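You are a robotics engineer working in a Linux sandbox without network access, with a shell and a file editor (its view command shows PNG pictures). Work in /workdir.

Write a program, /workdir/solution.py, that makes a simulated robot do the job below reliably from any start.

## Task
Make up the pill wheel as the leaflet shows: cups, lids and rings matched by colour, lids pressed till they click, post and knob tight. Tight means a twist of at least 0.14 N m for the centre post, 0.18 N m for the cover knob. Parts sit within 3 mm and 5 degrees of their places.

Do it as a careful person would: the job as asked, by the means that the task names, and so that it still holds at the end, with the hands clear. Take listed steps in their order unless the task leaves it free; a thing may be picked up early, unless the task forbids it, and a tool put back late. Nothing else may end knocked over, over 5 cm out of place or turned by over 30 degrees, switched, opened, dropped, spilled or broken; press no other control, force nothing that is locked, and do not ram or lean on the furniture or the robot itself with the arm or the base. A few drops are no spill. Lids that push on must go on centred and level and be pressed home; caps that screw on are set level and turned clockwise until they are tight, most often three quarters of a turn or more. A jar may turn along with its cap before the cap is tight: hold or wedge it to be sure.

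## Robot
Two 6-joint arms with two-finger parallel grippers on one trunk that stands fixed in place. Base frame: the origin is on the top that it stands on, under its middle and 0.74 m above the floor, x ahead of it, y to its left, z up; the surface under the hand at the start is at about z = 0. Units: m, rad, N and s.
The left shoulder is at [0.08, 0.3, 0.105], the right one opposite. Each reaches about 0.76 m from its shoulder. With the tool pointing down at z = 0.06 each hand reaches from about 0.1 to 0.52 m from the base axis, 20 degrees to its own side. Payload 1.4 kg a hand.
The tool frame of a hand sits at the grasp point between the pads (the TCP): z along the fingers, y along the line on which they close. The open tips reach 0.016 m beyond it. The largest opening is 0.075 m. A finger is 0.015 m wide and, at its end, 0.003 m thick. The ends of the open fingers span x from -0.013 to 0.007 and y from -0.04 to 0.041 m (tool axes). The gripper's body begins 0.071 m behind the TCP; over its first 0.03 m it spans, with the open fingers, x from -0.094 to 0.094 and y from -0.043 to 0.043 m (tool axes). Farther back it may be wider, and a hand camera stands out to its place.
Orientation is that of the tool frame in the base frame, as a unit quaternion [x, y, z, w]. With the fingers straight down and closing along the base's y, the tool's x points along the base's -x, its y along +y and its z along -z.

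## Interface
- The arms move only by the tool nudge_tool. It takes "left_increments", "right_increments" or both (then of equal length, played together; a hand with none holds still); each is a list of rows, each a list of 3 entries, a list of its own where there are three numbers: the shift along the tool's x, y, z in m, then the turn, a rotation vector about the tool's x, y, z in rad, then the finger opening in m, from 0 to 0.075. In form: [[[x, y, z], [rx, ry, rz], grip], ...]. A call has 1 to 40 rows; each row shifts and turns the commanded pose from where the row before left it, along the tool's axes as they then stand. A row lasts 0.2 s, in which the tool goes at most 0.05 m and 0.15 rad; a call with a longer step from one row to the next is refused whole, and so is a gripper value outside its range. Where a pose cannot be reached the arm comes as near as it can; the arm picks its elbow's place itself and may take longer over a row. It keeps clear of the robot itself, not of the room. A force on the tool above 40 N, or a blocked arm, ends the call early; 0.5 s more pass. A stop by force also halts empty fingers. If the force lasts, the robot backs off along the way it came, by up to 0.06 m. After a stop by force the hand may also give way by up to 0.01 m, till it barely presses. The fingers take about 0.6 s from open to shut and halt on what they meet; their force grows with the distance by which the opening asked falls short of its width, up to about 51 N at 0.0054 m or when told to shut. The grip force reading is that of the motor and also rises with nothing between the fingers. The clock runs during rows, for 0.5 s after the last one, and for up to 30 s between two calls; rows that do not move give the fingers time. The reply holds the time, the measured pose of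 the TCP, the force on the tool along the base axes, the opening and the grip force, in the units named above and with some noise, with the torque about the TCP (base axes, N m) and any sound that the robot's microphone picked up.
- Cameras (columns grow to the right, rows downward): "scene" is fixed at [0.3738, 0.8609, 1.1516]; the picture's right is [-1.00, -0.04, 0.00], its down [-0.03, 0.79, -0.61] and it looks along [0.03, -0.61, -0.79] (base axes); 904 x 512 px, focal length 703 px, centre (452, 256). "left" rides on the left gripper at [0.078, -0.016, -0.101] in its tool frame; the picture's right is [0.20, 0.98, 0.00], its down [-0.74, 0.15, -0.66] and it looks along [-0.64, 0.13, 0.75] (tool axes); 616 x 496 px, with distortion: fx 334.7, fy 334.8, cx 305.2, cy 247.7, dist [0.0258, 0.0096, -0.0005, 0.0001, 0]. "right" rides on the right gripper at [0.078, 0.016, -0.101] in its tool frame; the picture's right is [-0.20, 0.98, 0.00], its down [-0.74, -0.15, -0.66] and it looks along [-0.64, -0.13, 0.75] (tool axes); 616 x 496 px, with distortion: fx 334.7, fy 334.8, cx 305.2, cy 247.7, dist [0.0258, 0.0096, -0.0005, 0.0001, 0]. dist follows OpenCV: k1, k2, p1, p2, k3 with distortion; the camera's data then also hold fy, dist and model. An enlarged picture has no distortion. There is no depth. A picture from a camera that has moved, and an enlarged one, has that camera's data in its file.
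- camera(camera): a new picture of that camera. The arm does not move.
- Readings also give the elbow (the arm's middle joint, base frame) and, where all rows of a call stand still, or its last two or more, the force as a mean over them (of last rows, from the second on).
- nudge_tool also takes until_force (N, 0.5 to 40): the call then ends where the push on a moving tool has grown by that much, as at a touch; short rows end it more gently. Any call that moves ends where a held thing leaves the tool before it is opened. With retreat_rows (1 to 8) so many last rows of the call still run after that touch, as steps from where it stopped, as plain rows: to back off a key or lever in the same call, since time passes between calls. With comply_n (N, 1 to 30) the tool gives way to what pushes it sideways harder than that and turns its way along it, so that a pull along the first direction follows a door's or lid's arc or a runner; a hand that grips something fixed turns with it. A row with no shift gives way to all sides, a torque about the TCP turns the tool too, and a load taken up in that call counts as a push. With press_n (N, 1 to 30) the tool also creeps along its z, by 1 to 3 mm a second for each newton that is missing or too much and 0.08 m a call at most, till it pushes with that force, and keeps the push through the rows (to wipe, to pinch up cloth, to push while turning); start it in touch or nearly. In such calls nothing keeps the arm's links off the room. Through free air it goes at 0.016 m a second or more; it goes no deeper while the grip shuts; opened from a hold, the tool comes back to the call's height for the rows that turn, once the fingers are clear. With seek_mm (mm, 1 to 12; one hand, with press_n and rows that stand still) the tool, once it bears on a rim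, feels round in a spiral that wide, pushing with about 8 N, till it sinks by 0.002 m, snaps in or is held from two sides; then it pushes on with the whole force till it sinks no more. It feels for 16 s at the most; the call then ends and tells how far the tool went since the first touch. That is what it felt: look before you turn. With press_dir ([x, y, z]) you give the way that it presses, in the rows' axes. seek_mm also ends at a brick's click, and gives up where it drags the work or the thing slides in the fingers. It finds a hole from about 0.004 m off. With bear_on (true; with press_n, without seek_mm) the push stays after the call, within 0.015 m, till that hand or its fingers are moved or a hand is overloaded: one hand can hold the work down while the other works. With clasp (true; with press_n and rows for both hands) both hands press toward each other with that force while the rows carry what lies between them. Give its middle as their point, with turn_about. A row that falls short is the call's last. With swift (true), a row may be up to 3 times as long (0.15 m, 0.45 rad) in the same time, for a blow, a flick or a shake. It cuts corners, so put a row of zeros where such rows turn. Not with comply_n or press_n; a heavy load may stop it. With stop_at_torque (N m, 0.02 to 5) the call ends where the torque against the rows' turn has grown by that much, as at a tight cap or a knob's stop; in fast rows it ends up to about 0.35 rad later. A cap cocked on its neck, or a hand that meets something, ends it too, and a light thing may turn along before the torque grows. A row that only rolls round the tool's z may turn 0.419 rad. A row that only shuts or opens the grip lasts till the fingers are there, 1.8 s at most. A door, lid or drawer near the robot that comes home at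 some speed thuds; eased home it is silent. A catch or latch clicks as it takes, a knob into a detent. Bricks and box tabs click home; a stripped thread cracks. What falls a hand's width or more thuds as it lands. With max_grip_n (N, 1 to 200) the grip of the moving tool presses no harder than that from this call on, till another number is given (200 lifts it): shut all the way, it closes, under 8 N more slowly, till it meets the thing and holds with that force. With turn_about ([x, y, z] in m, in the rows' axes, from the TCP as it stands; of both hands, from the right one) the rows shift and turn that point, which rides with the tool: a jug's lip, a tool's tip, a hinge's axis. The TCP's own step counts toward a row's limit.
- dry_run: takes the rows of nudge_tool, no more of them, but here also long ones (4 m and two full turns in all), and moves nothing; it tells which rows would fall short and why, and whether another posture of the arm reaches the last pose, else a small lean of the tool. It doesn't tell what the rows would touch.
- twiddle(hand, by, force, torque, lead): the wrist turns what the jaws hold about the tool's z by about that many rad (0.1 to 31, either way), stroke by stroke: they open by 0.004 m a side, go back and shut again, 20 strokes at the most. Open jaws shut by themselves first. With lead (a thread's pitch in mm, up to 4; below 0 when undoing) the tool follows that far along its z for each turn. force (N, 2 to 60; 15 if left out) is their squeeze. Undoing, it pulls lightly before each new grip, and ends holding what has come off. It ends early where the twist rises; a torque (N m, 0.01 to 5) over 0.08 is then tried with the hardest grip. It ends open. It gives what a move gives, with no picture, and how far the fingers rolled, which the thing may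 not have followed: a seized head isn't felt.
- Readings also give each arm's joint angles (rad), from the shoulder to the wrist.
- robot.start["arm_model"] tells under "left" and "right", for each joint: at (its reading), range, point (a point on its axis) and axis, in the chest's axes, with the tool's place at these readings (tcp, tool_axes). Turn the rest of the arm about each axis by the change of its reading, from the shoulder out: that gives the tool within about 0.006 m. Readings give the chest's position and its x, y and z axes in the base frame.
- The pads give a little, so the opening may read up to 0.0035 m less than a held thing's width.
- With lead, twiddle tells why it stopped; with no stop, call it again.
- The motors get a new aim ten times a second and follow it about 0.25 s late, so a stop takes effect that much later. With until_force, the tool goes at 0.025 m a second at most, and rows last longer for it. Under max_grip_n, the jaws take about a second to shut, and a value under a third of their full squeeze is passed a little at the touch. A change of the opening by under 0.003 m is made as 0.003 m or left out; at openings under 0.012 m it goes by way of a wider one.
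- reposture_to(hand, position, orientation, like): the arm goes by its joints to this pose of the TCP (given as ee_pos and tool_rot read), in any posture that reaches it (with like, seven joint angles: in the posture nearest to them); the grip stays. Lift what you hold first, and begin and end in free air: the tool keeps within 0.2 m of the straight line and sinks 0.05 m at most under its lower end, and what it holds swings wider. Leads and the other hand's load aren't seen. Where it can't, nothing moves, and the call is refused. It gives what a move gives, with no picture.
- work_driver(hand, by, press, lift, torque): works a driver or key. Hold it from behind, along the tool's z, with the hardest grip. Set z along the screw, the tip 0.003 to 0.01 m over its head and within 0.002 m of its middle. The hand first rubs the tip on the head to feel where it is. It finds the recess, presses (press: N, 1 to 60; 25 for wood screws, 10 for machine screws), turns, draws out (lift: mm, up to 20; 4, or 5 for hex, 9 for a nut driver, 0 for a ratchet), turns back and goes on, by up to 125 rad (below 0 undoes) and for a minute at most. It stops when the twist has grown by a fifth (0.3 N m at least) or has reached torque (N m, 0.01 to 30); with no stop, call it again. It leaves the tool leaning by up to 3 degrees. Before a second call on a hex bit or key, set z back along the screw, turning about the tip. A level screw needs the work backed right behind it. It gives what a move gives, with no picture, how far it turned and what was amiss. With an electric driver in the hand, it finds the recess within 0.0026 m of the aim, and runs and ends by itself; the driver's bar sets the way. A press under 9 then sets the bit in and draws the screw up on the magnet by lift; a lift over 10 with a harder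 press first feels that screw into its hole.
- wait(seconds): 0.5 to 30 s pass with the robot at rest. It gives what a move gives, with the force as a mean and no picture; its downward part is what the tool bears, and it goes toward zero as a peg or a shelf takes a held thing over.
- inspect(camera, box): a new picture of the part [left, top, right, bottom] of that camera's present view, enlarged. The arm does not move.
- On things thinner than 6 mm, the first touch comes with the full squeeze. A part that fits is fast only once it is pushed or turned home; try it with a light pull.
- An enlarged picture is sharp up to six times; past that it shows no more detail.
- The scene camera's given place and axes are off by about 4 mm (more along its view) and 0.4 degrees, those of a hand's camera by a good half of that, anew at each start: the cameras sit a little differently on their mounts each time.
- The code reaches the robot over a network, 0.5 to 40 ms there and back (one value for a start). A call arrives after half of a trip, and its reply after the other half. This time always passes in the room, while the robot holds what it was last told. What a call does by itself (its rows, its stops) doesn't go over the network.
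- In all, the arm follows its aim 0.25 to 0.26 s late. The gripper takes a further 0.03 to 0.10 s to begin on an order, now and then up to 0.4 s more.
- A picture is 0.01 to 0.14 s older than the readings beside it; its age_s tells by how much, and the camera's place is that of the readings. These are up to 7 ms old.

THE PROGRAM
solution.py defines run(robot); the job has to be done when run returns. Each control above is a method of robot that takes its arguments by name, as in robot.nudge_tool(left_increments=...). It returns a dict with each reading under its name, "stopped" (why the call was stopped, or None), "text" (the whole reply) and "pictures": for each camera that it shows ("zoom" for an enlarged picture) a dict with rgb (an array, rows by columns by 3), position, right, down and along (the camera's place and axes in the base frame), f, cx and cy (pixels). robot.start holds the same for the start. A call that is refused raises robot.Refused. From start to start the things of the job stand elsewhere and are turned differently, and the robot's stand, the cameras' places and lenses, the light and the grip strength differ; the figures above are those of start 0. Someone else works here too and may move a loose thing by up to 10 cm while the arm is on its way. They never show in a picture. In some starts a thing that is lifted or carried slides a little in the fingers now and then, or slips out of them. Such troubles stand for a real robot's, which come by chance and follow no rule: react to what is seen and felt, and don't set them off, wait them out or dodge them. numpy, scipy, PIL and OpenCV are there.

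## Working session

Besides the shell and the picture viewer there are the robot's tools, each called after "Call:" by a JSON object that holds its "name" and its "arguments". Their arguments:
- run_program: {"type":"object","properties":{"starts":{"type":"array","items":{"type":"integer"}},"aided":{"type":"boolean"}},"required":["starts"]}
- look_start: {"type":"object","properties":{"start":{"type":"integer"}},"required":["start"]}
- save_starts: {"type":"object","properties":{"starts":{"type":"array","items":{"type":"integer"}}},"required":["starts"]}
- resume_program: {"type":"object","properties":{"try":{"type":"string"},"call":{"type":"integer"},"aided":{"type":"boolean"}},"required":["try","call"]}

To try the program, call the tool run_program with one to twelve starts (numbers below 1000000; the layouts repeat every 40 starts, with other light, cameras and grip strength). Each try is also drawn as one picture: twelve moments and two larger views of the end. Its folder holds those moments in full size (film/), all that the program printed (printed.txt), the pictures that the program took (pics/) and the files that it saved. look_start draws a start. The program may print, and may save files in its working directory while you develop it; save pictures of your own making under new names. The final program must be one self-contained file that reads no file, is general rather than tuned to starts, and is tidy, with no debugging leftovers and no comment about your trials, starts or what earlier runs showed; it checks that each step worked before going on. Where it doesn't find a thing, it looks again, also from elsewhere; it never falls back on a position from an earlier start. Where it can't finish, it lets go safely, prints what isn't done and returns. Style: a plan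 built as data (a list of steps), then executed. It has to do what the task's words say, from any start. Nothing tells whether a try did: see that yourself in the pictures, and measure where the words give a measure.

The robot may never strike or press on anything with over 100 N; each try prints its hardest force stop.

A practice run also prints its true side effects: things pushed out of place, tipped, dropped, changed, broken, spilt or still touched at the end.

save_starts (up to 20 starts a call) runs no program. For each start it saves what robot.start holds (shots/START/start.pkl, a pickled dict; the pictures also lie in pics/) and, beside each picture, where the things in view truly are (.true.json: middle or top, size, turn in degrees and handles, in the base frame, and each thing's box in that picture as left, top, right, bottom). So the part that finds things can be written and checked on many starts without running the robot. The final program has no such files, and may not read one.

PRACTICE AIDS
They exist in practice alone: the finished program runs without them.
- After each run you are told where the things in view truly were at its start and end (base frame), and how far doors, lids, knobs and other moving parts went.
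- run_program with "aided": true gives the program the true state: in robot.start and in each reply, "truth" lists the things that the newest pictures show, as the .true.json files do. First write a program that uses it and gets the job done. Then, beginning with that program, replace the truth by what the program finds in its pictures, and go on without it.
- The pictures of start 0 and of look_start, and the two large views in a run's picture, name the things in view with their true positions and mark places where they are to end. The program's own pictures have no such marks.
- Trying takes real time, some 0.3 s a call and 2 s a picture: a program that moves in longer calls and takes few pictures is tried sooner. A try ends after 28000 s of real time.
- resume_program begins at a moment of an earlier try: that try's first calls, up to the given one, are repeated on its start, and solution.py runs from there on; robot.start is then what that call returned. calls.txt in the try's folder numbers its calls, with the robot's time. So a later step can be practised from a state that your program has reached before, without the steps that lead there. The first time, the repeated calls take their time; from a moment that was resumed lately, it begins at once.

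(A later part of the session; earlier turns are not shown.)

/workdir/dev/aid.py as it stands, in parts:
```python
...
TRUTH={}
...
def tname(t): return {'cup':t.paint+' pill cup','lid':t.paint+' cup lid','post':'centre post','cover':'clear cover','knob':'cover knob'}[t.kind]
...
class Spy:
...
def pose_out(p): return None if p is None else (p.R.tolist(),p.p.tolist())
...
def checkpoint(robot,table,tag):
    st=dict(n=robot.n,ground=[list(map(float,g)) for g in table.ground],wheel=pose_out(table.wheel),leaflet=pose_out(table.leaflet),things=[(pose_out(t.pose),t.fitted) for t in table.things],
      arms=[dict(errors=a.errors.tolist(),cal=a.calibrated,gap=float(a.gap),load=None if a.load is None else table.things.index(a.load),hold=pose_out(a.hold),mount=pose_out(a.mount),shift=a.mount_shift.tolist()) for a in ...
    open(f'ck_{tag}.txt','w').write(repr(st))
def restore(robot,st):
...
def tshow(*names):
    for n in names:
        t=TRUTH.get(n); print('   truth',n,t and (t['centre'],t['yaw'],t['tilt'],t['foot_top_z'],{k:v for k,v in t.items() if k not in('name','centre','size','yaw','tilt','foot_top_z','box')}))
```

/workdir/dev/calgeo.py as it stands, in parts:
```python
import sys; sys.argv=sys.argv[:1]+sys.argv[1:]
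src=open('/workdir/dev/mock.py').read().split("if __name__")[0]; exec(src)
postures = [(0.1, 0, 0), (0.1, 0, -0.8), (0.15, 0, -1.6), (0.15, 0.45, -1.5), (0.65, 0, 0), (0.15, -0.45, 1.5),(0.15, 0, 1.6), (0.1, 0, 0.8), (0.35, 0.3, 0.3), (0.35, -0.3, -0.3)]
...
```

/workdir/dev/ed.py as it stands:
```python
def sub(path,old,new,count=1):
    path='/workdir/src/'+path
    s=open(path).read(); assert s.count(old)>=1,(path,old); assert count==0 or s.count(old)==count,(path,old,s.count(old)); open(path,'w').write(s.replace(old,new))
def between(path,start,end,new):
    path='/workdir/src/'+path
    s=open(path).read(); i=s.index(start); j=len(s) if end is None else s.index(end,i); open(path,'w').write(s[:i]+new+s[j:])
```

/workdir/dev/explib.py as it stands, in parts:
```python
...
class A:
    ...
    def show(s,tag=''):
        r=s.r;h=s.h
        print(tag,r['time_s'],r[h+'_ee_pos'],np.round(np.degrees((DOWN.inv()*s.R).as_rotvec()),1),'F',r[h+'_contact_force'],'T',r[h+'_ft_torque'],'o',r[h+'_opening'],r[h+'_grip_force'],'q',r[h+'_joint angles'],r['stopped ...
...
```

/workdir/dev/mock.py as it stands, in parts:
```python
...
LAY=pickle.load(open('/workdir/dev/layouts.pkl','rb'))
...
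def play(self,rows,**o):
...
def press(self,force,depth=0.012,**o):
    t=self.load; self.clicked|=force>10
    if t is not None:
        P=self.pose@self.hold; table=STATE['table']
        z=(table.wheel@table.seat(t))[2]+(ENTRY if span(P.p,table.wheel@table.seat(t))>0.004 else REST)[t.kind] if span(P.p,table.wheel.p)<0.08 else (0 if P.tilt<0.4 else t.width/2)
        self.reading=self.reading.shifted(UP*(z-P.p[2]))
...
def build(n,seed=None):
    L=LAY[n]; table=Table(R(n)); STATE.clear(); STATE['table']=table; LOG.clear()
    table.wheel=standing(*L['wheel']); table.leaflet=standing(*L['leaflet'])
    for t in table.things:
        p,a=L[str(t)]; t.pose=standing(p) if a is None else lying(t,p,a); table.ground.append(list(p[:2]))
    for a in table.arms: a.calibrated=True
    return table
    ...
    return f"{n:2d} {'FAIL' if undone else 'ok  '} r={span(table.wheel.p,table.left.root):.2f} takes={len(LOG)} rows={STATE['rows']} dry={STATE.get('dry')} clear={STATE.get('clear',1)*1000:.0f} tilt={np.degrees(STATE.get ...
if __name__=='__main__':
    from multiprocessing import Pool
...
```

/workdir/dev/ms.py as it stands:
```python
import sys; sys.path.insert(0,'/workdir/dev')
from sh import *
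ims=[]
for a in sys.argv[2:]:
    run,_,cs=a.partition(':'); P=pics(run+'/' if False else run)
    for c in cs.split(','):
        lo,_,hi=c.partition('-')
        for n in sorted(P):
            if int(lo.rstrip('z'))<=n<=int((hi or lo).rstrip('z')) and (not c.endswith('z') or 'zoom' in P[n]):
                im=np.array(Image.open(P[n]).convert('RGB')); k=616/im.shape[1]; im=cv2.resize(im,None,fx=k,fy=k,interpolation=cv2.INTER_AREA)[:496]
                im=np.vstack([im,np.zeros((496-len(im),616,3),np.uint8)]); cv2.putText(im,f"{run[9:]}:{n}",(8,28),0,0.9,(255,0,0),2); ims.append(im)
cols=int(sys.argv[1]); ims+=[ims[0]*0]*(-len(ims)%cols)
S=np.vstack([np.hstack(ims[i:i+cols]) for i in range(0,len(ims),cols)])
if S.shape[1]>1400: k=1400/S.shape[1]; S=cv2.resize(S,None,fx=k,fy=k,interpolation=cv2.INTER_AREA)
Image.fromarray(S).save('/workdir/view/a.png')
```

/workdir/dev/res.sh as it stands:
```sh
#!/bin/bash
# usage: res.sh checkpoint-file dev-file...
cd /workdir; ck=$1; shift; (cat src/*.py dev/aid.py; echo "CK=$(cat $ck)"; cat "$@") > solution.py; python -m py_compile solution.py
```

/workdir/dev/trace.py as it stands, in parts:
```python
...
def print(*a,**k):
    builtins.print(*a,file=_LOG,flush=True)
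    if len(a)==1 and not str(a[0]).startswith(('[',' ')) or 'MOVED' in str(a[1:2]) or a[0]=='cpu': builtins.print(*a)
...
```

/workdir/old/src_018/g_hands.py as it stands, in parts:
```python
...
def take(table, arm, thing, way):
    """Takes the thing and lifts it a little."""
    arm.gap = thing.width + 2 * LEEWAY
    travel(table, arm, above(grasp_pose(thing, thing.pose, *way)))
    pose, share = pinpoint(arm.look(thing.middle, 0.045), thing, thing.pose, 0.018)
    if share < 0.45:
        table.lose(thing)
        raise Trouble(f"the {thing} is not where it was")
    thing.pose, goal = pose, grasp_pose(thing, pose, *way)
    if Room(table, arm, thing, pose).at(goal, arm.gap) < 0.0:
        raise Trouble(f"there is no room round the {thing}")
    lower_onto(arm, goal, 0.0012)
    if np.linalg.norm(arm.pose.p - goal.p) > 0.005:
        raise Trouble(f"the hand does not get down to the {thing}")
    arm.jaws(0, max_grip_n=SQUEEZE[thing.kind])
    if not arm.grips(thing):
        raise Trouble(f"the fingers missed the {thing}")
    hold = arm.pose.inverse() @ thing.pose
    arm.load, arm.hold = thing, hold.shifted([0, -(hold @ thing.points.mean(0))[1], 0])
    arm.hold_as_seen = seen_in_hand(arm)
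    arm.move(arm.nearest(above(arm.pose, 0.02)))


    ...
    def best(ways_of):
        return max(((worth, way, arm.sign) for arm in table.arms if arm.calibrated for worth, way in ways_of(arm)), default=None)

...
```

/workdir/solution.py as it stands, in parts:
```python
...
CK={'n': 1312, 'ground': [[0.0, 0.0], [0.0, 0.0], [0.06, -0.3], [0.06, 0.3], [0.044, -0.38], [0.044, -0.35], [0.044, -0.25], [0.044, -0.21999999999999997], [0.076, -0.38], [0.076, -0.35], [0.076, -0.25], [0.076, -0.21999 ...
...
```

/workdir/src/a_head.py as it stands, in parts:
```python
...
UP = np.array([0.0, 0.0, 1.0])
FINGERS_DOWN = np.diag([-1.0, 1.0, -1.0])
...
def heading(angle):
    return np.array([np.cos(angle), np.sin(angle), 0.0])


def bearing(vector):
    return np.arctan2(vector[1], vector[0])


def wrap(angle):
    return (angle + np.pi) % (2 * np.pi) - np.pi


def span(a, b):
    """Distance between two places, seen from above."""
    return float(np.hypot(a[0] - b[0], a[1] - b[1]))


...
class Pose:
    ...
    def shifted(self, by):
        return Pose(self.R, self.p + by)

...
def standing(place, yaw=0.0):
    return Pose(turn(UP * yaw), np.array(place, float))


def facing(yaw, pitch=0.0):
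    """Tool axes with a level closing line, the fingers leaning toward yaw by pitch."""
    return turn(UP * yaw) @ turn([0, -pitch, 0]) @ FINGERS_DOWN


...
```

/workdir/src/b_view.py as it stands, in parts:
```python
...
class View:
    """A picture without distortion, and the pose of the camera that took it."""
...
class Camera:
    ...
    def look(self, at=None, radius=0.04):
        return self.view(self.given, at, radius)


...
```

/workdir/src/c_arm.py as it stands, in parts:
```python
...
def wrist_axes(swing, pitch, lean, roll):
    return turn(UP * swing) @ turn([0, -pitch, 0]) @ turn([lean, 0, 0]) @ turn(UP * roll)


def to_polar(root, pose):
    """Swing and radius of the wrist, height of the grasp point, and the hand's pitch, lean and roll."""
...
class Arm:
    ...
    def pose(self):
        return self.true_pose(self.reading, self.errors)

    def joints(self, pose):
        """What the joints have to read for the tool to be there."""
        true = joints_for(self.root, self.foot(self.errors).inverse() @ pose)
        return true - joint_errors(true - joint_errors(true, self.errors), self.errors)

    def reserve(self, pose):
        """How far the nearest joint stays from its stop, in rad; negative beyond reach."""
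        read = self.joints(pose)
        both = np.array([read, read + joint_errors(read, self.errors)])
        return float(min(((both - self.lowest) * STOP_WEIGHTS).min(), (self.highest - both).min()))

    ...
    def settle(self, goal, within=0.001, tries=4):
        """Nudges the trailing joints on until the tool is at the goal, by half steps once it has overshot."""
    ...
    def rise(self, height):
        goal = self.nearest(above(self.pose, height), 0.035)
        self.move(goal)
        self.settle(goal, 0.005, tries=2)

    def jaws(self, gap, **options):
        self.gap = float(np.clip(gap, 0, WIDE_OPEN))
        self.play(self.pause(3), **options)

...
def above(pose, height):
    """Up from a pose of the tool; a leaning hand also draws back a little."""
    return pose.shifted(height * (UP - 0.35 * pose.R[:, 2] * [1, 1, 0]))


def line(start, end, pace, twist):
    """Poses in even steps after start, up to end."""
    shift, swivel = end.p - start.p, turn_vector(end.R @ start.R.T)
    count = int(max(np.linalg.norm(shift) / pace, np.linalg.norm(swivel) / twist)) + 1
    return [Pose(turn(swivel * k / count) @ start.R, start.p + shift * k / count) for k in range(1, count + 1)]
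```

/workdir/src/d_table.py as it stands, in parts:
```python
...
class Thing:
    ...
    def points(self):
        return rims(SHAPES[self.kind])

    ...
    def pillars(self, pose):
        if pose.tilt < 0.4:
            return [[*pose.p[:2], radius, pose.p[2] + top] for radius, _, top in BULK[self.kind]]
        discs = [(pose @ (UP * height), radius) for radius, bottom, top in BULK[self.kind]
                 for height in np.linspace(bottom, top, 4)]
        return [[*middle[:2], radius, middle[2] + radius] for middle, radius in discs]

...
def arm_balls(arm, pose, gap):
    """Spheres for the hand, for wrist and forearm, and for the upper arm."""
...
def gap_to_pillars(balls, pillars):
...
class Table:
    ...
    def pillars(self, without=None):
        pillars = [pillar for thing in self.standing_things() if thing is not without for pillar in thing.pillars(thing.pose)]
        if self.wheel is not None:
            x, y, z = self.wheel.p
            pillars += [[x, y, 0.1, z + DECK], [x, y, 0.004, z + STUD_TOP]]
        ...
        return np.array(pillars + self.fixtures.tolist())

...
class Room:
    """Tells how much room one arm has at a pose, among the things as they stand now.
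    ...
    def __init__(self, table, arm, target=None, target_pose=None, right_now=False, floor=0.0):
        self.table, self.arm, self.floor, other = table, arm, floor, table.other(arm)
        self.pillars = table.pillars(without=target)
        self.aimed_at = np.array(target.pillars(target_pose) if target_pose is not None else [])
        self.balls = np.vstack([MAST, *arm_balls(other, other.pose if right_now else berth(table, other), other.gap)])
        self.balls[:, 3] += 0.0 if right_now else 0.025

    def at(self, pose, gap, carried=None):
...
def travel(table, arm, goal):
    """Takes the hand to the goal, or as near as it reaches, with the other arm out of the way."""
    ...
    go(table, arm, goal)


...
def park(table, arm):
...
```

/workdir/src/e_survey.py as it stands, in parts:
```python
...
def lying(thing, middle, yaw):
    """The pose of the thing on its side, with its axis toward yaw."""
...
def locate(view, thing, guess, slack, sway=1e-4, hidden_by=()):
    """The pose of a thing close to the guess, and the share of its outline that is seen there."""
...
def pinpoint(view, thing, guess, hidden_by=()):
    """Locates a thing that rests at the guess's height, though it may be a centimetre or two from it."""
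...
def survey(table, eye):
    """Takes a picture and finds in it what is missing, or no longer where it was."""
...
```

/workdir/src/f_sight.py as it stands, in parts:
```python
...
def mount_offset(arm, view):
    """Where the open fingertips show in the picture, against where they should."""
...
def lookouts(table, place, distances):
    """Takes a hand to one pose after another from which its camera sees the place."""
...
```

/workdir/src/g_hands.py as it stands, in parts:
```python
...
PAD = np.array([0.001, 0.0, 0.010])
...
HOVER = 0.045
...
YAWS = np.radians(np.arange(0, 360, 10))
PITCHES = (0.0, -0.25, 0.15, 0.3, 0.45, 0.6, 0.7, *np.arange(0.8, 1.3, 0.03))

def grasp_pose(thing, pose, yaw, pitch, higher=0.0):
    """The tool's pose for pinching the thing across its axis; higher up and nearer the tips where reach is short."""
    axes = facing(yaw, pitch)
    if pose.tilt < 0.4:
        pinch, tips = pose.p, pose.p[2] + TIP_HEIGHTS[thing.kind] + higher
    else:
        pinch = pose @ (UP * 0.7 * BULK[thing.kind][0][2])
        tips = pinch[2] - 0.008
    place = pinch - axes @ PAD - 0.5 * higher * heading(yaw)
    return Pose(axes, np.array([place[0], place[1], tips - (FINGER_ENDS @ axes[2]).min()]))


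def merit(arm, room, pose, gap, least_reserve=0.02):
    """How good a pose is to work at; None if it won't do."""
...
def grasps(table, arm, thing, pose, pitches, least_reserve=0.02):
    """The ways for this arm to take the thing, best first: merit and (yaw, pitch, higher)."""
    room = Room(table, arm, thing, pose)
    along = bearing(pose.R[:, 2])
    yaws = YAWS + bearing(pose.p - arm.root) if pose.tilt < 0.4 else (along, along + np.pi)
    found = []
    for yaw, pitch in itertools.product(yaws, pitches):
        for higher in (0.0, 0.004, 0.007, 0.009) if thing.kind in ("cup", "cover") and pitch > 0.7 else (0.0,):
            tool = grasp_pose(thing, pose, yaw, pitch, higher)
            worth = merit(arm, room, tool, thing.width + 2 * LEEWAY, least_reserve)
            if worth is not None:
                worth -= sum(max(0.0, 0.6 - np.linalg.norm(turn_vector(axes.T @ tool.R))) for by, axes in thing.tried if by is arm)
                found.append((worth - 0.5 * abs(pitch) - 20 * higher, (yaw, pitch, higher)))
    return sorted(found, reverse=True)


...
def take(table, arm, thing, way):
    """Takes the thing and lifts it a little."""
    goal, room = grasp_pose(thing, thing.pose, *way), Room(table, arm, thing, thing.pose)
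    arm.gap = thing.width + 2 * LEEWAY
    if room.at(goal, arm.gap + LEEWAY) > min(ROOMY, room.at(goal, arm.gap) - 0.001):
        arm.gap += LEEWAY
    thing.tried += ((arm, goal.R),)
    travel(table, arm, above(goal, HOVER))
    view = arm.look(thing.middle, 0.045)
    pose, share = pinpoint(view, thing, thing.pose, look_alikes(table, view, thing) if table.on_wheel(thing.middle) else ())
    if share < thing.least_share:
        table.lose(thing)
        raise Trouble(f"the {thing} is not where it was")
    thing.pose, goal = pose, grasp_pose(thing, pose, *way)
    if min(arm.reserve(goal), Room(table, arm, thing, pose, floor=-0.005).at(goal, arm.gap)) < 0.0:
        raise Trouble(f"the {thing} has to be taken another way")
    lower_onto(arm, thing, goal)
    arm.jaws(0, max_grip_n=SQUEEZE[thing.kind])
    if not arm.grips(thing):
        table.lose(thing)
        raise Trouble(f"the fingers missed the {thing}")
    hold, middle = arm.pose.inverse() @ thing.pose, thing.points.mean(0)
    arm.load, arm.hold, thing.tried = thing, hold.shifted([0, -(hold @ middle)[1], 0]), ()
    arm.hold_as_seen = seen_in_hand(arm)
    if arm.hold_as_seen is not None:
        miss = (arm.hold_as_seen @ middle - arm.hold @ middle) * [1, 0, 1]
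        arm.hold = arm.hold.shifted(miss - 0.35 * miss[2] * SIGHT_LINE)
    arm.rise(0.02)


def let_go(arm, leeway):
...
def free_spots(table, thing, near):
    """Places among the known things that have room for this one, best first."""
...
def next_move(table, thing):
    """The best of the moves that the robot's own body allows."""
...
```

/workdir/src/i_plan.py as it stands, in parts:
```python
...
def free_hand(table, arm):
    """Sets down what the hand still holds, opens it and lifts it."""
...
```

```bash
cd /workdir && cat > dev/far.py <<'EOF'
import sys; sys.argv=sys.argv[:1]; exec(open('/workdir/dev/mock.py').read().split("if __name__")[0])
st=eval(open('/workdir/runs/041_start3039/ck_green_lid.txt').read())
table=build(39); arm=table.left; arm.errors=np.array(st['arms'][0]['errors']); print(arm.errors*1000)
c=table.cover; print(c.pose.p, span(c.pose.p,arm.root))
yaw=bearing(c.pose.p-arm.root)
for higher in (0,0.002,0.004,0.007,0.009):
  for pitch in np.arange(1.04,1.3,0.03):
    g=grasp_pose(c,c.pose,yaw,pitch,higher); h,f,u=arm_balls(arm,g,0.05); m=np.vstack([h,f]); low=(m[:,2]-m[:,3])
    print(higher,'%.2f'%pitch,'res %.3f'%arm.reserve(g),'elbow %.2f'%arm.joints(g)[2],'low %.1f'%(low.min()*1000),low.argmin(),len(h),'target %.1f'%(1000*gap_to_pillars(m,np.array(c.pillars(c.pose)))), merit(arm,Room(table,arm,c,c.pose),g,0.048))
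for n in range(40):
    p=LAY[n]['cover'][0]; d=span(p,arm.root)
    if d>0.66: print(n,'%.3f'%d, '%.3f'%span(p,table.right.root),np.round(p,3))
EOF
python dev/far.py; grep -h "take left cover" runs/*/trace.txt | awk '{print $(NF-1),$NF}' | sort | uniq -c
```

```text
[ 10.21  -1.29 -22.1    0.24 -37.63  44.37  -5.99   4.46  -3.93  20.62  -1.64   7.93   8.02  -1.21  -6.78  -0.89]
[0.75 0.04 0.  ] 0.7365500661869497
0 1.04 res -0.040 elbow 0.02 low 23.9 93 94 target 4.0 None
0 1.07 res -0.040 elbow 0.02 low 19.5 93 94 target 4.0 None
0 1.10 res -0.040 elbow 0.02 low 15.1 93 94 target 4.0 None
0 1.13 res -0.040 elbow 0.02 low 10.7 93 94 target 4.0 None
0 1.16 res -0.040 elbow 0.02 low 6.3 93 94 target 4.0 None
0 1.19 res 0.018 elbow 0.17 low 2.0 93 94 target 3.9 None
0 1.22 res 0.086 elbow 0.34 low -2.4 93 94 target 3.9 None
0 1.25 res 0.126 elbow 0.44 low -6.7 93 94 target 3.9 None
0 1.28 res 0.157 elbow 0.51 low -10.9 93 94 target 3.9 None
0.002 1.04 res -0.040 elbow 0.02 low 25.9 93 94 target 6.0 None
0.002 1.07 res -0.040 elbow 0.02 low 21.5 93 94 target 6.0 None
0.002 1.10 res -0.040 elbow 0.02 low 17.1 93 94 target 6.0 None
0.002 1.13 res -0.040 elbow 0.02 low 12.7 93 94 target 6.0 None
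0.002 1.16 res -0.040 elbow 0.02 low 8.3 93 94 target 6.0 None
0.002 1.19 res 0.031 elbow 0.20 low 4.0 93 94 target 5.9 1.122695440146606
0.002 1.22 res 0.092 elbow 0.35 low -0.4 93 94 target 5.9 0.7206364944751038
0.002 1.25 res 0.131 elbow 0.45 low -4.7 93 94 target 5.9 None
0.002 1.28 res 0.162 elbow 0.53 low -8.9 93 94 target 5.9 None
0.004 1.04 res -0.040 elbow 0.02 low 27.9 93 94 target 8.0 None
0.004 1.07 res -0.040 elbow 0.02 low 23.5 93 94 target 8.0 None
0.004 1.10 res -0.040 elbow 0.02 low 19.1 93 94 target 8.0 None
0.004 1.13 res -0.040 elbow 0.02 low 14.7 93 94 target 8.0 None
0.004 1.16 res -0.040 elbow 0.02 low 10.3 93 94 target 8.0 None
0.004 1.19 res 0.041 elbow 0.23 low 6.0 93 94 target 7.9 1.1641224407833888
0.004 1.22 res 0.098 elbow 0.37 low 1.6 93 94 target 7.9 1.173473502888521
0.004 1.25 res 0.136 elbow 0.46 low -2.7 93 94 target 7.9 None
0.004 1.28 res 0.166 elbow 0.54 low -6.9 93 94 target 7.9 None
0.007 1.04 res -0.040 elbow 0.02 low 30.9 93 94 target 8.1 None
0.007 1.07 res -0.040 elbow 0.02 low 26.5 93 94 target 8.1 None
0.007 1.10 res -0.040 elbow 0.02 low 22.1 93 94 target 8.0 None
0.007 1.13 res -0.040 elbow 0.02 low 17.7 93 94 target 8.0 None
0.007 1.16 res -0.040 elbow 0.02 low 13.3 93 94 target 8.0 None
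0.007 1.19 res 0.054 elbow 0.26 low 9.0 93 94 target 8.0 1.2169923206540907
0.007 1.22 res 0.107 elbow 0.39 low 4.6 93 94 target 8.0 1.4263538762212764
0.007 1.25 res 0.143 elbow 0.48 low 0.3 93 94 target 8.0 1.074640199239402
0.007 1.28 res 0.172 elbow 0.55 low -3.9 93 94 target 8.0 None
0.009 1.04 res -0.040 elbow 0.02 low 32.9 93 94 target 8.1 None
0.009 1.07 res -0.040 elbow 0.02 low 28.5 93 94 target 8.1 None
0.009 1.10 res -0.040 elbow 0.02 low 24.1 93 94 target 8.1 None
0.009 1.13 res -0.040 elbow 0.02 low 19.7 93 94 target 8.1 None
0.009 1.16 res -0.040 elbow 0.02 low 15.3 93 94 target 8.1 None
0.009 1.19 res 0.062 elbow 0.28 low 11.0 93 94 target 8.1 1.2479263175723958
0.009 1.22 res 0.112 elbow 0.40 low 6.6 93 94 target 8.1 1.4475859207346276
0.009 1.25 res 0.148 elbow 0.49 low 2.3 93 94 target 8.0 1.5210548085342706
0.009 1.28 res 0.176 elbow 0.56 low -1.9 93 94 target 8.0 None
0 0.697 0.760 [0.72 0.08 0.  ]
4 0.722 0.802 [0.75 0.1  0.  ]
5 0.737 0.836 [0.78 0.13 0.  ]
7 0.709 0.847 [0.76 0.18 0.  ]
11 0.705 0.767 [0.73 0.08 0.  ]
13 0.707 0.834 [0.75 0.16 0.  ]
15 0.734 0.868 [0.78 0.18 0.  ]
17 0.706 0.794 [0.74 0.11 0.  ]
20 0.681 0.789 [0.72 0.13 0.  ]
21 0.670 0.775 [0.71 0.13 0.  ]
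22 0.693 0.878 [0.75 0.24 0.  ]
23 0.701 0.824 [0.75 0.16 0.  ]
24 0.734 0.772 [0.75 0.05 0.  ]
25 0.745 0.761 [0.75 0.02 0.  ]
31 0.744 0.847 [0.79 0.14 0.  ]
37 0.672 0.798 [0.72 0.15 0.  ]
39 0.737 0.772 [0.75 0.04 0.  ]
     36 0.0000 0.0000)
      1 0.3000 0.0000)
      9 0.4500 0.0000)
      5 0.6000 0.0000)
      1 0.8600 0.0000)
      1 0.8900 0.0000)
      1 0.9800 0.0000)
      1 1.0100 0.0000)
      1 1.0400 0.0000)
      6 1.0700 0.0000)
      1 1.1300 0.0000)
      6 1.1900 0.0040)
      7 1.2200 0.0070)
      1 1.2500 0.0090)
```

```bash
cd /workdir && cat > dev/x_far.py <<'EOF'
def run(robot):
    robot=Spy(robot); table=restore(robot,CK); arm=table.left; cover=table.cover
    arm.gap=0.055
    survey(table,table.scene); tshow('clear cover')
    yaw=bearing(cover.pose.p-arm.root)
    way=(yaw,1.25,0.009); goal=grasp_pose(cover,cover.pose,*way)
    travel(table,arm,above(goal,HOVER)); show(arm,'hover')
    pose,share=pinpoint(arm.look(cover.middle,0.045),cover,cover.pose); print('pin',pose.p*1000,share)
    cover.pose=pose; goal=grasp_pose(cover,pose,*way)
    for h in (0.025,0.012,0.0):
        arm.settle(above(goal,h),0.0012); show(arm,'h %.3f'%h); print(above(goal,h).p*1000)
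        v=arm.look(cover.middle,0.045)
        p,share=locate(v,cover,cover.pose,0.006); print('pin',p.p*1000,share)
        print('mount offset',mount_offset(arm,v))
    table.scene.look(cover.middle,0.04); table.scene.look((arm.pose@arm.mount).p,0.04)
    arm.rise(0.05)
    free=standing(arm.root+0.735*heading(yaw+0.45)); goal=grasp_pose(cover,free,yaw+0.45,1.25,0.009)
    travel(table,arm,above(goal,0.02)); arm.settle(above(goal,0.01)); 
    for k in range(3):
        arm.press(2,0.01); show(arm,'press'); h=arm_balls(arm,arm.pose,0.05)[0]; print('low',(h[:,2]-h[:,3]).min()*1000)
    table.scene.look((arm.pose@arm.mount).p,0.04)
    arm.rise(0.04)
EOF
dev/res.sh runs/041_start3039/ck_green_lid.txt dev/x_far.py
```

```text
(no output)
```

Call:
{"name": "resume_program", "arguments": {"try": "041_start3039", "call": 1325, "aided": true}}

```text
start 3039: the program ran to its end; ended at 1450 s after 33 calls; force stops 0; side effects: none; picture: runs/043_start3039/film.png
truly, at the start (base frame, m): pill wheel base middle [0.336, 0.09, 0.013], turned -135.0 degrees; red pill cup middle [0.531, 0.057, 0.014], turned -46.0 degrees; orange pill cup middle [0.489, 0.178, 0.014], turned -32.0 degrees; yellow pill cup middle [0.692, 0.209, 0.014], turned 25.0 degrees; green pill cup middle [0.587, 0.344, 0.014], turned -35.0 degrees; blue pill cup middle [0.282, 0.247, 0.014], turned 103.0 degrees; purple pill cup middle [0.465, 0.247, 0.014], turned 169.0 degrees; pink pill cup middle [0.411, 0.369, 0.014], turned -86.0 degrees; clear cover middle [0.751, 0.045, 0.029], turned -43.0 degrees; red cup lid middle [0.072, -0.099, 0.006], turned 124.0 degrees; orange cup lid middle [0.218, -0.197, 0.006], turned -73.0 degrees; green cup lid middle [0.147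, -0.238, 0.006], turned -91.0 degrees; blue cup lid middle [0.016, -0.152, 0.006], turned 151.0 degrees; pink cup lid middle [0.258, -0.09, 0.006], turned 111.0 degrees; centre post middle [0.395, -0.106, 0.013], turned -26.0 degrees; cover knob middle [0.244, -0.257, 0.009], turned 65.0 degrees
truly, at the end (base frame, m): pill wheel base middle [0.339, 0.088, 0.013], turned -140.0 degrees; orange pill cup middle [0.351, 0.144, 0.028], turned -93.0 degrees; yellow pill cup middle [0.391, 0.114, 0.028], turned 25.0 degrees; green pill cup middle [0.392, 0.063, 0.028], turned -66.0 degrees; blue pill cup middle [0.354, 0.031, 0.028], turned 72.0 degrees; purple pill cup middle [0.304, 0.042, 0.028], turned 139.0 degrees; pink pill cup middle [0.281, 0.086, 0.028], turned -107.0 degrees; clear cover middle [0.751, 0.045, 0.029], turned -43.0 degrees; red cup lid middle [0.302, 0.132, 0.042], turned -166.0 degrees; orange cup lid middle [0.351, 0.144, 0.042], turned 16.0 degrees; yellow cup lid middle [0.391, 0.114, 0.042], turned 27.0 degrees; green cup lid middle [0.392, 0.063, 0.042], turned -1.0 degrees; blue cup lid middle [0.354, 0.031, 0.042], turned 101.0 degrees; purple cup lid middle [0.304, 0.042, 0.042], turned -174.0 degrees; pink cup lid middle [0.281, 0.086, 0.042], turned 120.0 degrees; centre post middle [0.339, 0.088, 0.048], turned 87.0 degrees
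   truth clear cover ([0.751, 0.045, 0.029], -43.0, 0, [0.0, 0.057], {})
hover          t=1426.4 p=[722.77  52.26 117.31] tilt=71.8 yaw=-20 F=[-6.3, 1.0, -0.1] T=[0.0, 0.04, 0.01] o=0.0551 g=0.1  
pin [751.31  46.65   2.26] 0.7683482968100683
h 0.025        t=1429.6 p=[731.2   55.15  93.6 ] tilt=71.6 yaw=-21 F=[-4.1, 1.3, 0.0] T=[-0.09, 0.02, 0.02] o=0.0551 g=0.1  
[730.71  54.32  93.45]
pin [750.51  45.92   2.29] 0.6802486528771813
mount offset [-0.  0.  0.]
h 0.012        t=1433.3 p=[734.06  53.33  77.64] tilt=71.6 yaw=-21 F=[16.5, -6.2, -0.7] T=[0.02, 0.11, 0.04] o=0.0551 g=0.1  
[734.76  52.81  80.45]
pin [749.88  44.61   3.63] 0.55890020374866
mount offset [-0.  0.  0.]
h 0.000        t=1436.4 p=[738.67  50.37  68.99] tilt=71.8 yaw=-21 F=[-16.4, 5.8, -1.2] T=[-0.01, -0.07, -0.02] o=0.0551 g=0.0  
[738.5   51.42  68.45]
pin [749.32  43.74   1.4 ] 0.5003149958720942
mount offset [-0.  0.  0.]
press          t=1443.3 p=[777.08 366.73  69.53] tilt=72.4 yaw=5 F=[1.5, 0.5, 2.6] T=[-0.02, 0.13, 0.01] o=0.0551 g=0.2  
low 3.940514933513207
press          t=1445.2 p=[777.   366.91  70.44] tilt=72.9 yaw=5 F=[1.7, -0.1, 6.7] T=[-0.19, 1.14, -0.1] o=0.0551 g=0.0  
low 3.56916029965083
press          t=1447.1 p=[777.09 366.81  70.24] tilt=72.9 yaw=5 F=[0.3, -0.1, 5.5] T=[-0.17, 1.15, -0.05] o=0.0551 g=0.1  
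low 3.3931442904960063
```

```bash
cd /workdir && ls runs/043_start3039/pics | grep png | sort -n | tail -12; python dev/ms.py 3 043_start3039:1338-1360
```

```text
1386_zoom.png
1388_scene.png
1389_left.png
1390_right.png
1391_scene.png
1394_zoom.png
1398_zoom.png
1403_zoom.png
1407_zoom.png
1408_zoom.png
1409_zoom.png
1417_zoom.png
count mismatch 319 12
```

View /workdir/view/a.png

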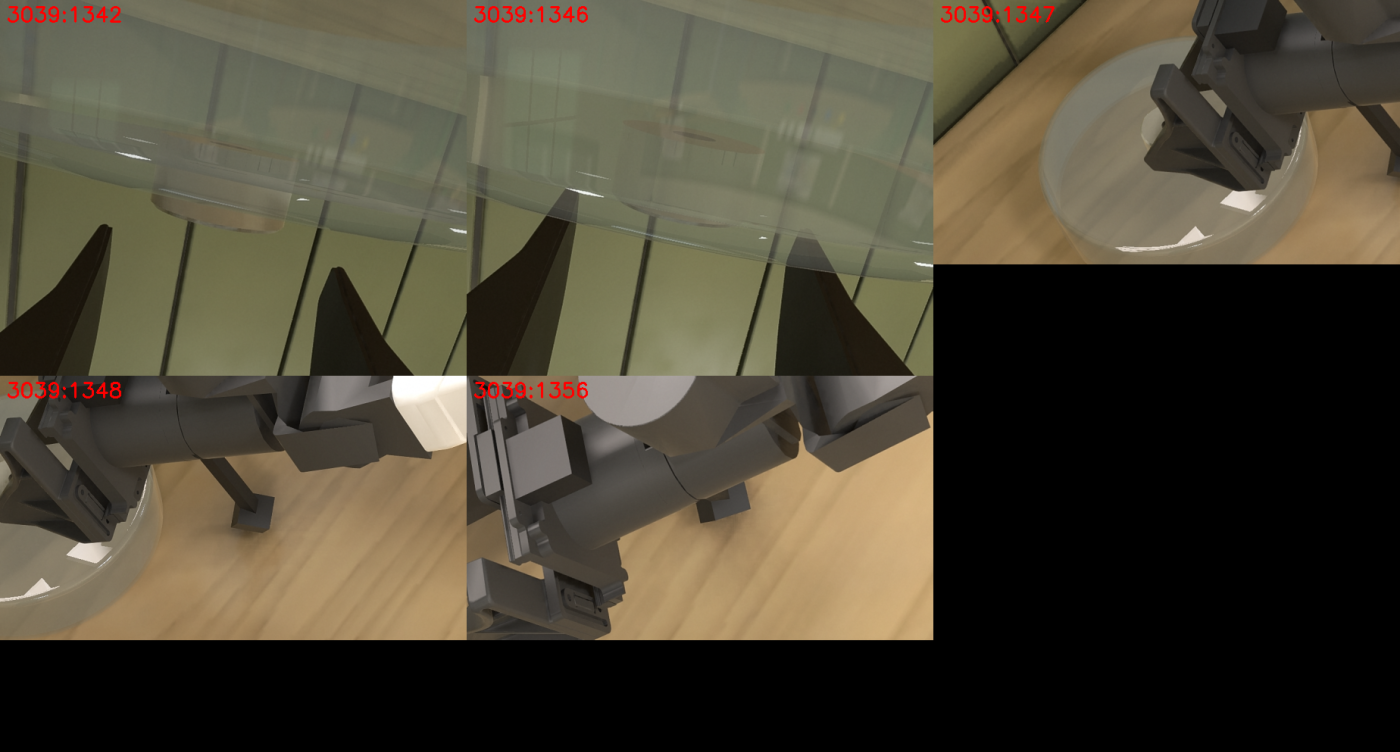

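```bash
cd /workdir && python - <<'EOF'
import sys; sys.path.insert(0,'dev')
from ed import *
sub('g_hands.py',"    place = pinch - axes @ PAD - 0.5 * higher * heading(yaw)\n","    place = pinch - axes @ (PAD + [0, 0, min(higher, 0.005)])\n")
sub('g_hands.py',"*np.arange(0.8, 1.3, 0.03))","*np.arange(0.8, 1.13, 0.03), *np.arange(1.145, 1.27, 0.015))")
sub('g_hands.py',"worth - 0.5 * abs(pitch) - 20 * higher,","worth - 0.5 * abs(pitch) - (higher / 0.0105) ** 2,")
sub('g_hands.py',"Room(table, arm, thing, pose, floor=-0.005).at","Room(table, arm, thing, pose).at")
sub('d_table.py',"""        self.aimed_at = np.array(target.pillars(target_pose) if target_pose is not None else [])
""","""        self.aimed_at = np.array([])
        if target_pose is not None:
            self.aimed_at = np.array(target.pillars(target_pose))
            self.floor = min((target_pose @ target.shell)[:, 2].min(), 0.008)
""")
EOF
cat runs/040_start3007/printed.txt; cat dev/sh.py; grep -n -i "thud\|left the\|leaves" runs/040_start3007/calls.txt | head; wc -l runs/040_start3007/calls.txt
```

```text
put the green cup in its ring: the left arm stopped in row 7 (left hand): the held thing left the tool; the commanded pose is now the measured one
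put the green cup in its ring: not found: green cup
put the green cup in its ring: not found: green cup
put the green cup in its ring: not found: green cup
put the green cup in its ring: not found: green cup
Not done: put the green cup in its ring, put the yellow cup in its ring, set the purple lid on, press the purple lid home, set the red lid on, press the red lid home, set the yellow lid on, press the yellow lid home, set the orange lid on, press the orange lid home, set the blue lid on, press the blue lid home, set the pink lid on, press the pink lid home, set the green lid on, press the green lid home, put the cover on, set the knob on, screw the knob tight
import sys,glob,os,numpy as np,cv2
from PIL import Image
def pics(run):
    d=f'/workdir/runs/{run}'
    calls=[int(l.split()[0]) for l in open(d+'/calls.txt') if l.split() and l.split()[-1] in('camera','inspect')]
    files=[f for f in sorted(glob.glob(d+'/pics/*.png'),key=lambda f:int(os.path.basename(f).split('_')[0])) if not os.path.basename(f).startswith('000')]
    if len(calls)!=len(files): print('count mismatch',len(calls),len(files))
    return dict(zip(calls[::-1],files[::-1]))
if __name__=='__main__':
    P=pics(sys.argv[1]); cols=int(sys.argv[2]); ims=[]; want=[]
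    for a in sys.argv[3:]:
        lo,_,hi=a.partition('-'); want+=[n for n in sorted(P) if int(lo)<=n<=int(hi or lo)]
    for n in want:
        im=np.array(Image.open(P[n]).convert('RGB')); k=616/im.shape[1]; im=cv2.resize(im,None,fx=k,fy=k,interpolation=cv2.INTER_AREA)[:496]
        im=np.vstack([im,np.zeros((496-len(im),616,3),np.uint8)]); cv2.putText(im,str(n),(8,28),0,0.9,(255,0,0),2); ims.append(im)
    ims+=[ims[0]*0]*(-len(ims)%cols)
    S=np.vstack([np.hstack(ims[i:i+cols]) for i in range(0,len(ims),cols)])
    if S.shape[1]>1500: k=1500/S.shape[1]; S=cv2.resize(S,None,fx=k,fy=k,interpolation=cv2.INTER_AREA)
    Image.fromarray(S).save('/workdir/view/a.png')
1483 runs/040_start3007/calls.txt
```

View /workdir/runs/040_start3007/film.png

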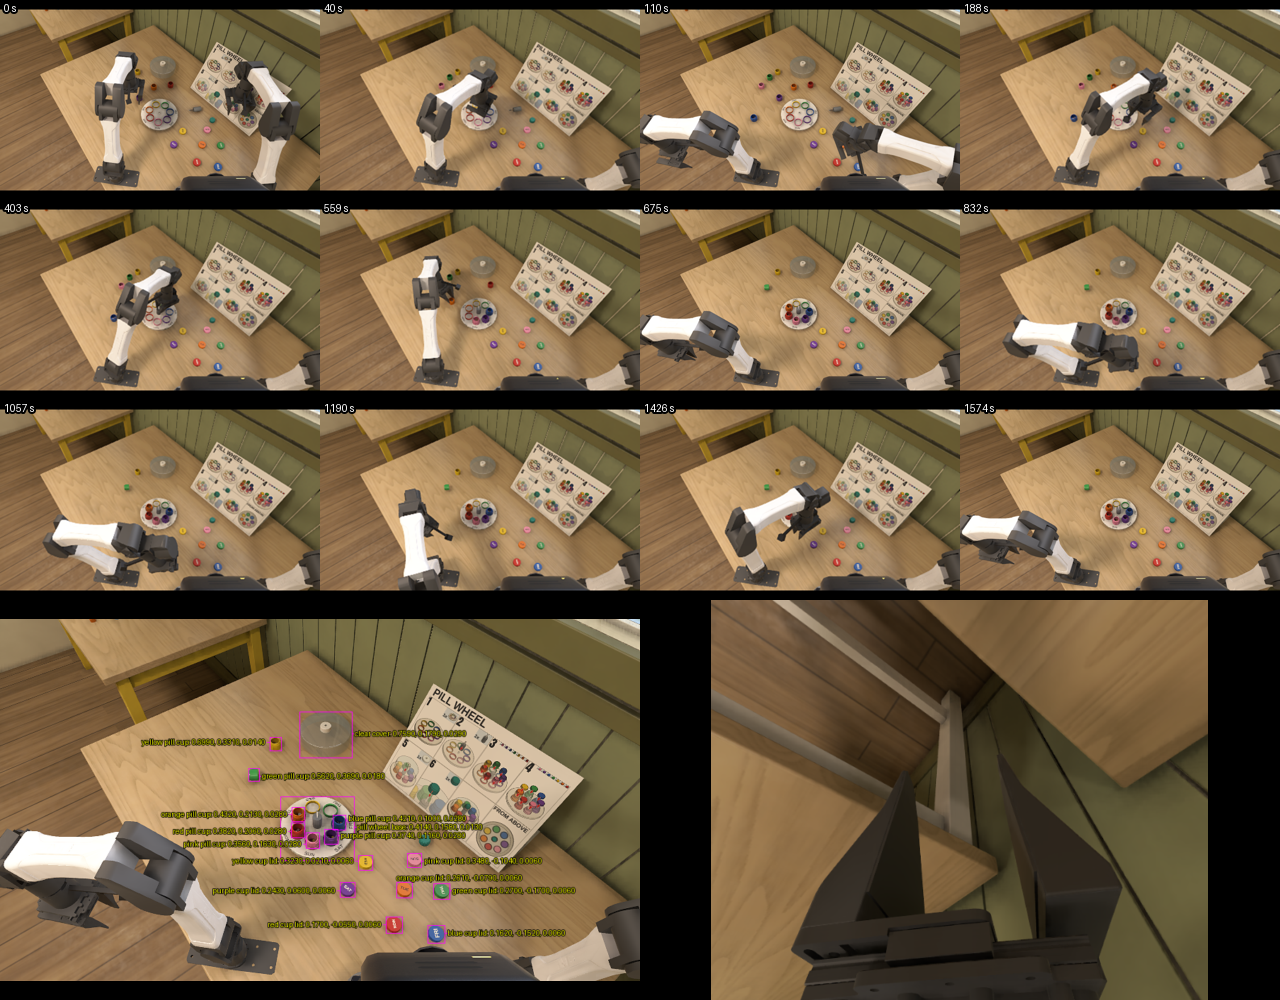

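```bash
cd /workdir && cat > dev/x_drop.py <<'EOF'
def run(robot):
    R0=robot; robot=Spy(robot); robot.Refused=R0.Refused; table=restore(robot,CK); arm=table.left; out=[]
    last={}; _v=View.__init__
    def vi(self,picture,gains=(1,1,1)):
        _v(self,picture,gains); self.raw=(picture,gains)
    View.__init__=vi
    survey(table,table.scene)
    for thing in sorted([*table.cups.values(),*list(table.lids.values())[:5],table.knob],key=lambda t:span(t.pose.p,arm.root)):
        try:
            a,way,att=next_move(table,thing); take(table,a,thing,way)
            spot=free_spots(table,thing,thing.pose.p)
            pil=table.pillars(without=thing)
            spot=max(spot[:150],key=lambda s:min(0.09,(np.linalg.norm(pil[:,:2]-s[:2],axis=1)-pil[:,2]).min()))
            if a is table.left:
                pol=to_polar(a.root,a.pose); sw=bearing(spot-a.root)
                R=wrist_axes(sw,*pol[3:])@FINGERS_DOWN
                goal=Pose(R,spot+UP*0.055-R@a.hold.p); side=np.cross(UP,heading(sw))
                travel(table,a,goal.shifted(-0.06*side))
                rows=a.rows(line(a.pose,goal.shifted(0.05*side),0.025,0.1))
                for r in rows[1:]: r[2]=0.05
                a.gap=0.05; a.play(rows)
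            else:
                a.rise(0.035); a.jaws(0.05)
            a.load=None; a.rise(0.05); park(table,a); table.scene.look(); t=dict(TRUTH[tname(thing)])
            print(thing,a.side,'%.2f'%way[1],'aim',spot[:2],'is',t['centre'],'tilt',t['tilt'],'yaw',t['yaw'])
            c=np.array(t['centre']); thing.pose=standing([c[0],c[1],0])
            views=[table.scene.look(c,0.05)]
            if t['tilt']>10:
                for b in itertools.islice(lookouts(table,c,(0.11,0.15)),3): views.append(b.look(c,0.055))
            out.append((thing.kind,thing.paint,t,[(v.raw,pose_out(v.pose)) for v in views]))
        except Trouble as e:
            print(thing,e)
            for b in table.arms: free_hand(table,b)
    pickle.dump(out,open('drops.pkl','wb'))
EOF
dev/res.sh runs/041_start3007/ck_post.txt dev/x_drop.py; grep -o "'n': [0-9]*" runs/041_start3007/ck_post.txt
```

```text
'n': 231
```

Call:
{"name": "resume_program", "arguments": {"try": "041_start3007", "call": 231, "aided": true}}

```text
start 3007: the program crashed; ended at 576 s after 208 calls; force stops 0; side effects: none; picture: runs/044_start3007/film.png
truly, at the start (base frame, m): pill wheel base middle [0.41, 0.154, 0.013], turned -140.0 degrees; red pill cup middle [0.621, 0.115, 0.014], turned -140.0 degrees; orange pill cup middle [0.59, 0.211, 0.014], turned -31.0 degrees; yellow pill cup middle [0.699, 0.331, 0.014], turned 1.0 degrees; green pill cup middle [0.648, 0.371, 0.014], turned -101.0 degrees; blue pill cup middle [0.348, 0.39, 0.014], turned 97.0 degrees; purple pill cup middle [0.499, 0.282, 0.014], turned -74.0 degrees; pink pill cup middle [0.572, 0.405, 0.014], turned 101.0 degrees; clear cover middle [0.759, 0.179, 0.029], turned 31.0 degrees; red cup lid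 middle [0.17, -0.055, 0.006], turned -166.0 degrees; orange cup lid middle [0.261, -0.079, 0.006], turned -105.0 degrees; yellow cup lid middle [0.323, 0.021, 0.006], turned -173.0 degrees; green cup lid middle [0.27, -0.17, 0.006], turned -162.0 degrees; blue cup lid middle [0.162, -0.152, 0.006], turned 12.0 degrees; purple cup lid middle [0.243, 0.06, 0.006], turned -127.0 degrees; pink cup lid middle [0.348, -0.104, 0.006], turned 99.0 degrees
truly, at the end (base frame, m): 
blue cup left 0.00 aim [0.36 0.38] is [0.362, 0.35, 0.014] tilt 0 yaw 94.0
red lid left 0.00 aim [ 0.16 -0.04] is [0.116, -0.036, 0.006] tilt 0 yaw -170.0
yellow lid left 0.00 aim [0.2  0.16] is [0.159, 0.124, 0.006] tilt 0 yaw -173.0
orange lid left 0.00 aim [ 0.24 -0.06] is [0.191, -0.084, 0.006] tilt 0 yaw -107.0
purple cup left 0.00 aim [0.48 0.34] is [0.482, 0.292, 0.014] tilt 0 yaw -64.0
blue lid left 0.00 aim [0.22 0.22] is [0.186, 0.163, 0.06] tilt 1 yaw 58.0
green lid right 0.00 aim [0.24 0.26] is [0.27, -0.17, 0.006] tilt 0 yaw -162.0
pink cup left 0.30 aim [0.46 0.4 ] is [0.572, 0.405, 0.014] tilt 0 yaw 101.0
orange cup left 0.45 aim [0.46 0.4 ] is [0.59, 0.211, 0.014] tilt 0 yaw -31.0
Traceback (most recent call last):
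  File "solution.py", line 1848, in run
    a.load=None; a.rise(0.05); park(table,a); table.scene.look(); t=dict(TRUTH[tname(thing)])
                                                                         ~~~~~^^^^^^^^^^^^^^
KeyError: 'cover knob'
```

View /workdir/runs/044_start3007/film.png

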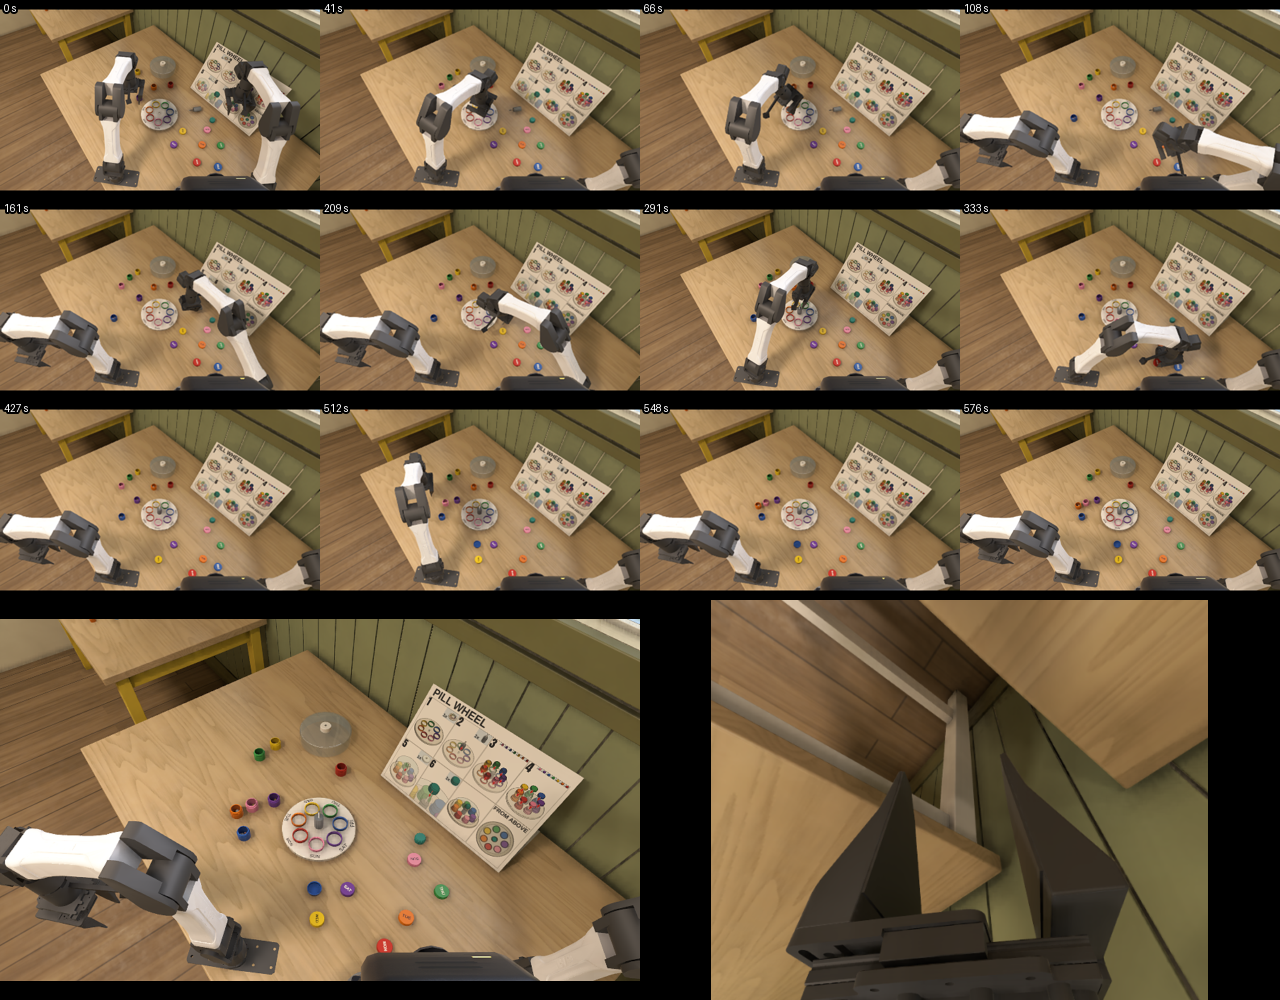

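```bash
cd /workdir && cat > dev/x_drop.py <<'EOF'
def lay(table,thing,turnby=0.0):
    a=table.left
    yaw=bearing(thing.pose.p-a.root)
    ways=grasps(table,a,thing,thing.pose,(0.8,0.86,0.92,0.98)); way=ways[0][1]; take(table,a,thing,way)
    pil=table.pillars(without=thing); room=Room(table,a,thing,floor=-0.02); best=None
    for s in free_spots(table,thing,thing.pose.p)[::2]:
        sp=min(0.08,(np.linalg.norm(pil[:,:2]-s[:2],axis=1)-pil[:,2]).min())
        for y in YAWS[::3]:
            R=facing(y,way[1]-1.45); g=Pose(R,s+UP*0.022-R@(a.hold@thing.points.mean(0)))
            if a.reserve(g)>0.1:
                w=sp-0.005*abs(wrap(y-turnby))
                if (best is None or w>best[0]) and room.at(g,0.05)>0.01: best=(w,g)
    travel(table,a,above(best[1],0.03)); a.settle(best[1],0.002); let_go(a,0.008); a.rise(0.05); park(table,a)
def run(robot):
    R0=robot; robot=Spy(robot); robot.Refused=R0.Refused; table=restore(robot,CK); arm=table.left; out=[]
    last={}; _v=View.__init__
    def vi(self,picture,gains=(1,1,1)):
        _v(self,picture,gains); self.raw=(picture,gains)
    View.__init__=vi
    survey(table,table.scene)
    for k,thing in enumerate(sorted(table.cups.values(),key=lambda t:span(t.pose.p,arm.root))):
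        try:
            lay(table,thing,k*1.9)
            table.scene.look(); t=dict(TRUTH[tname(thing)])
            print(thing,'believed',thing.middle,np.degrees(bearing(thing.pose.R[:,2])),'is',t)
            c=np.array(t['centre']); believed=pose_out(thing.pose); thing.pose=lying(thing,c,bearing(thing.pose.R[:,2]))
            views=[table.scene.look(c,0.05)]
            for b in itertools.islice(lookouts(table,c,(0.11,0.15)),3): views.append(b.look(c,0.055))
            out.append((thing.kind,thing.paint,t,believed,[(v.raw,pose_out(v.pose)) for v in views]))
        except Exception as e:
            print(thing,repr(e))
            for b in table.arms: free_hand(table,b)
    pickle.dump(out,open('drops.pkl','wb')); checkpoint(robot,table,'laid')
EOF
dev/res.sh runs/041_start3007/ck_post.txt dev/x_drop.py
```

```text
(no output)
```

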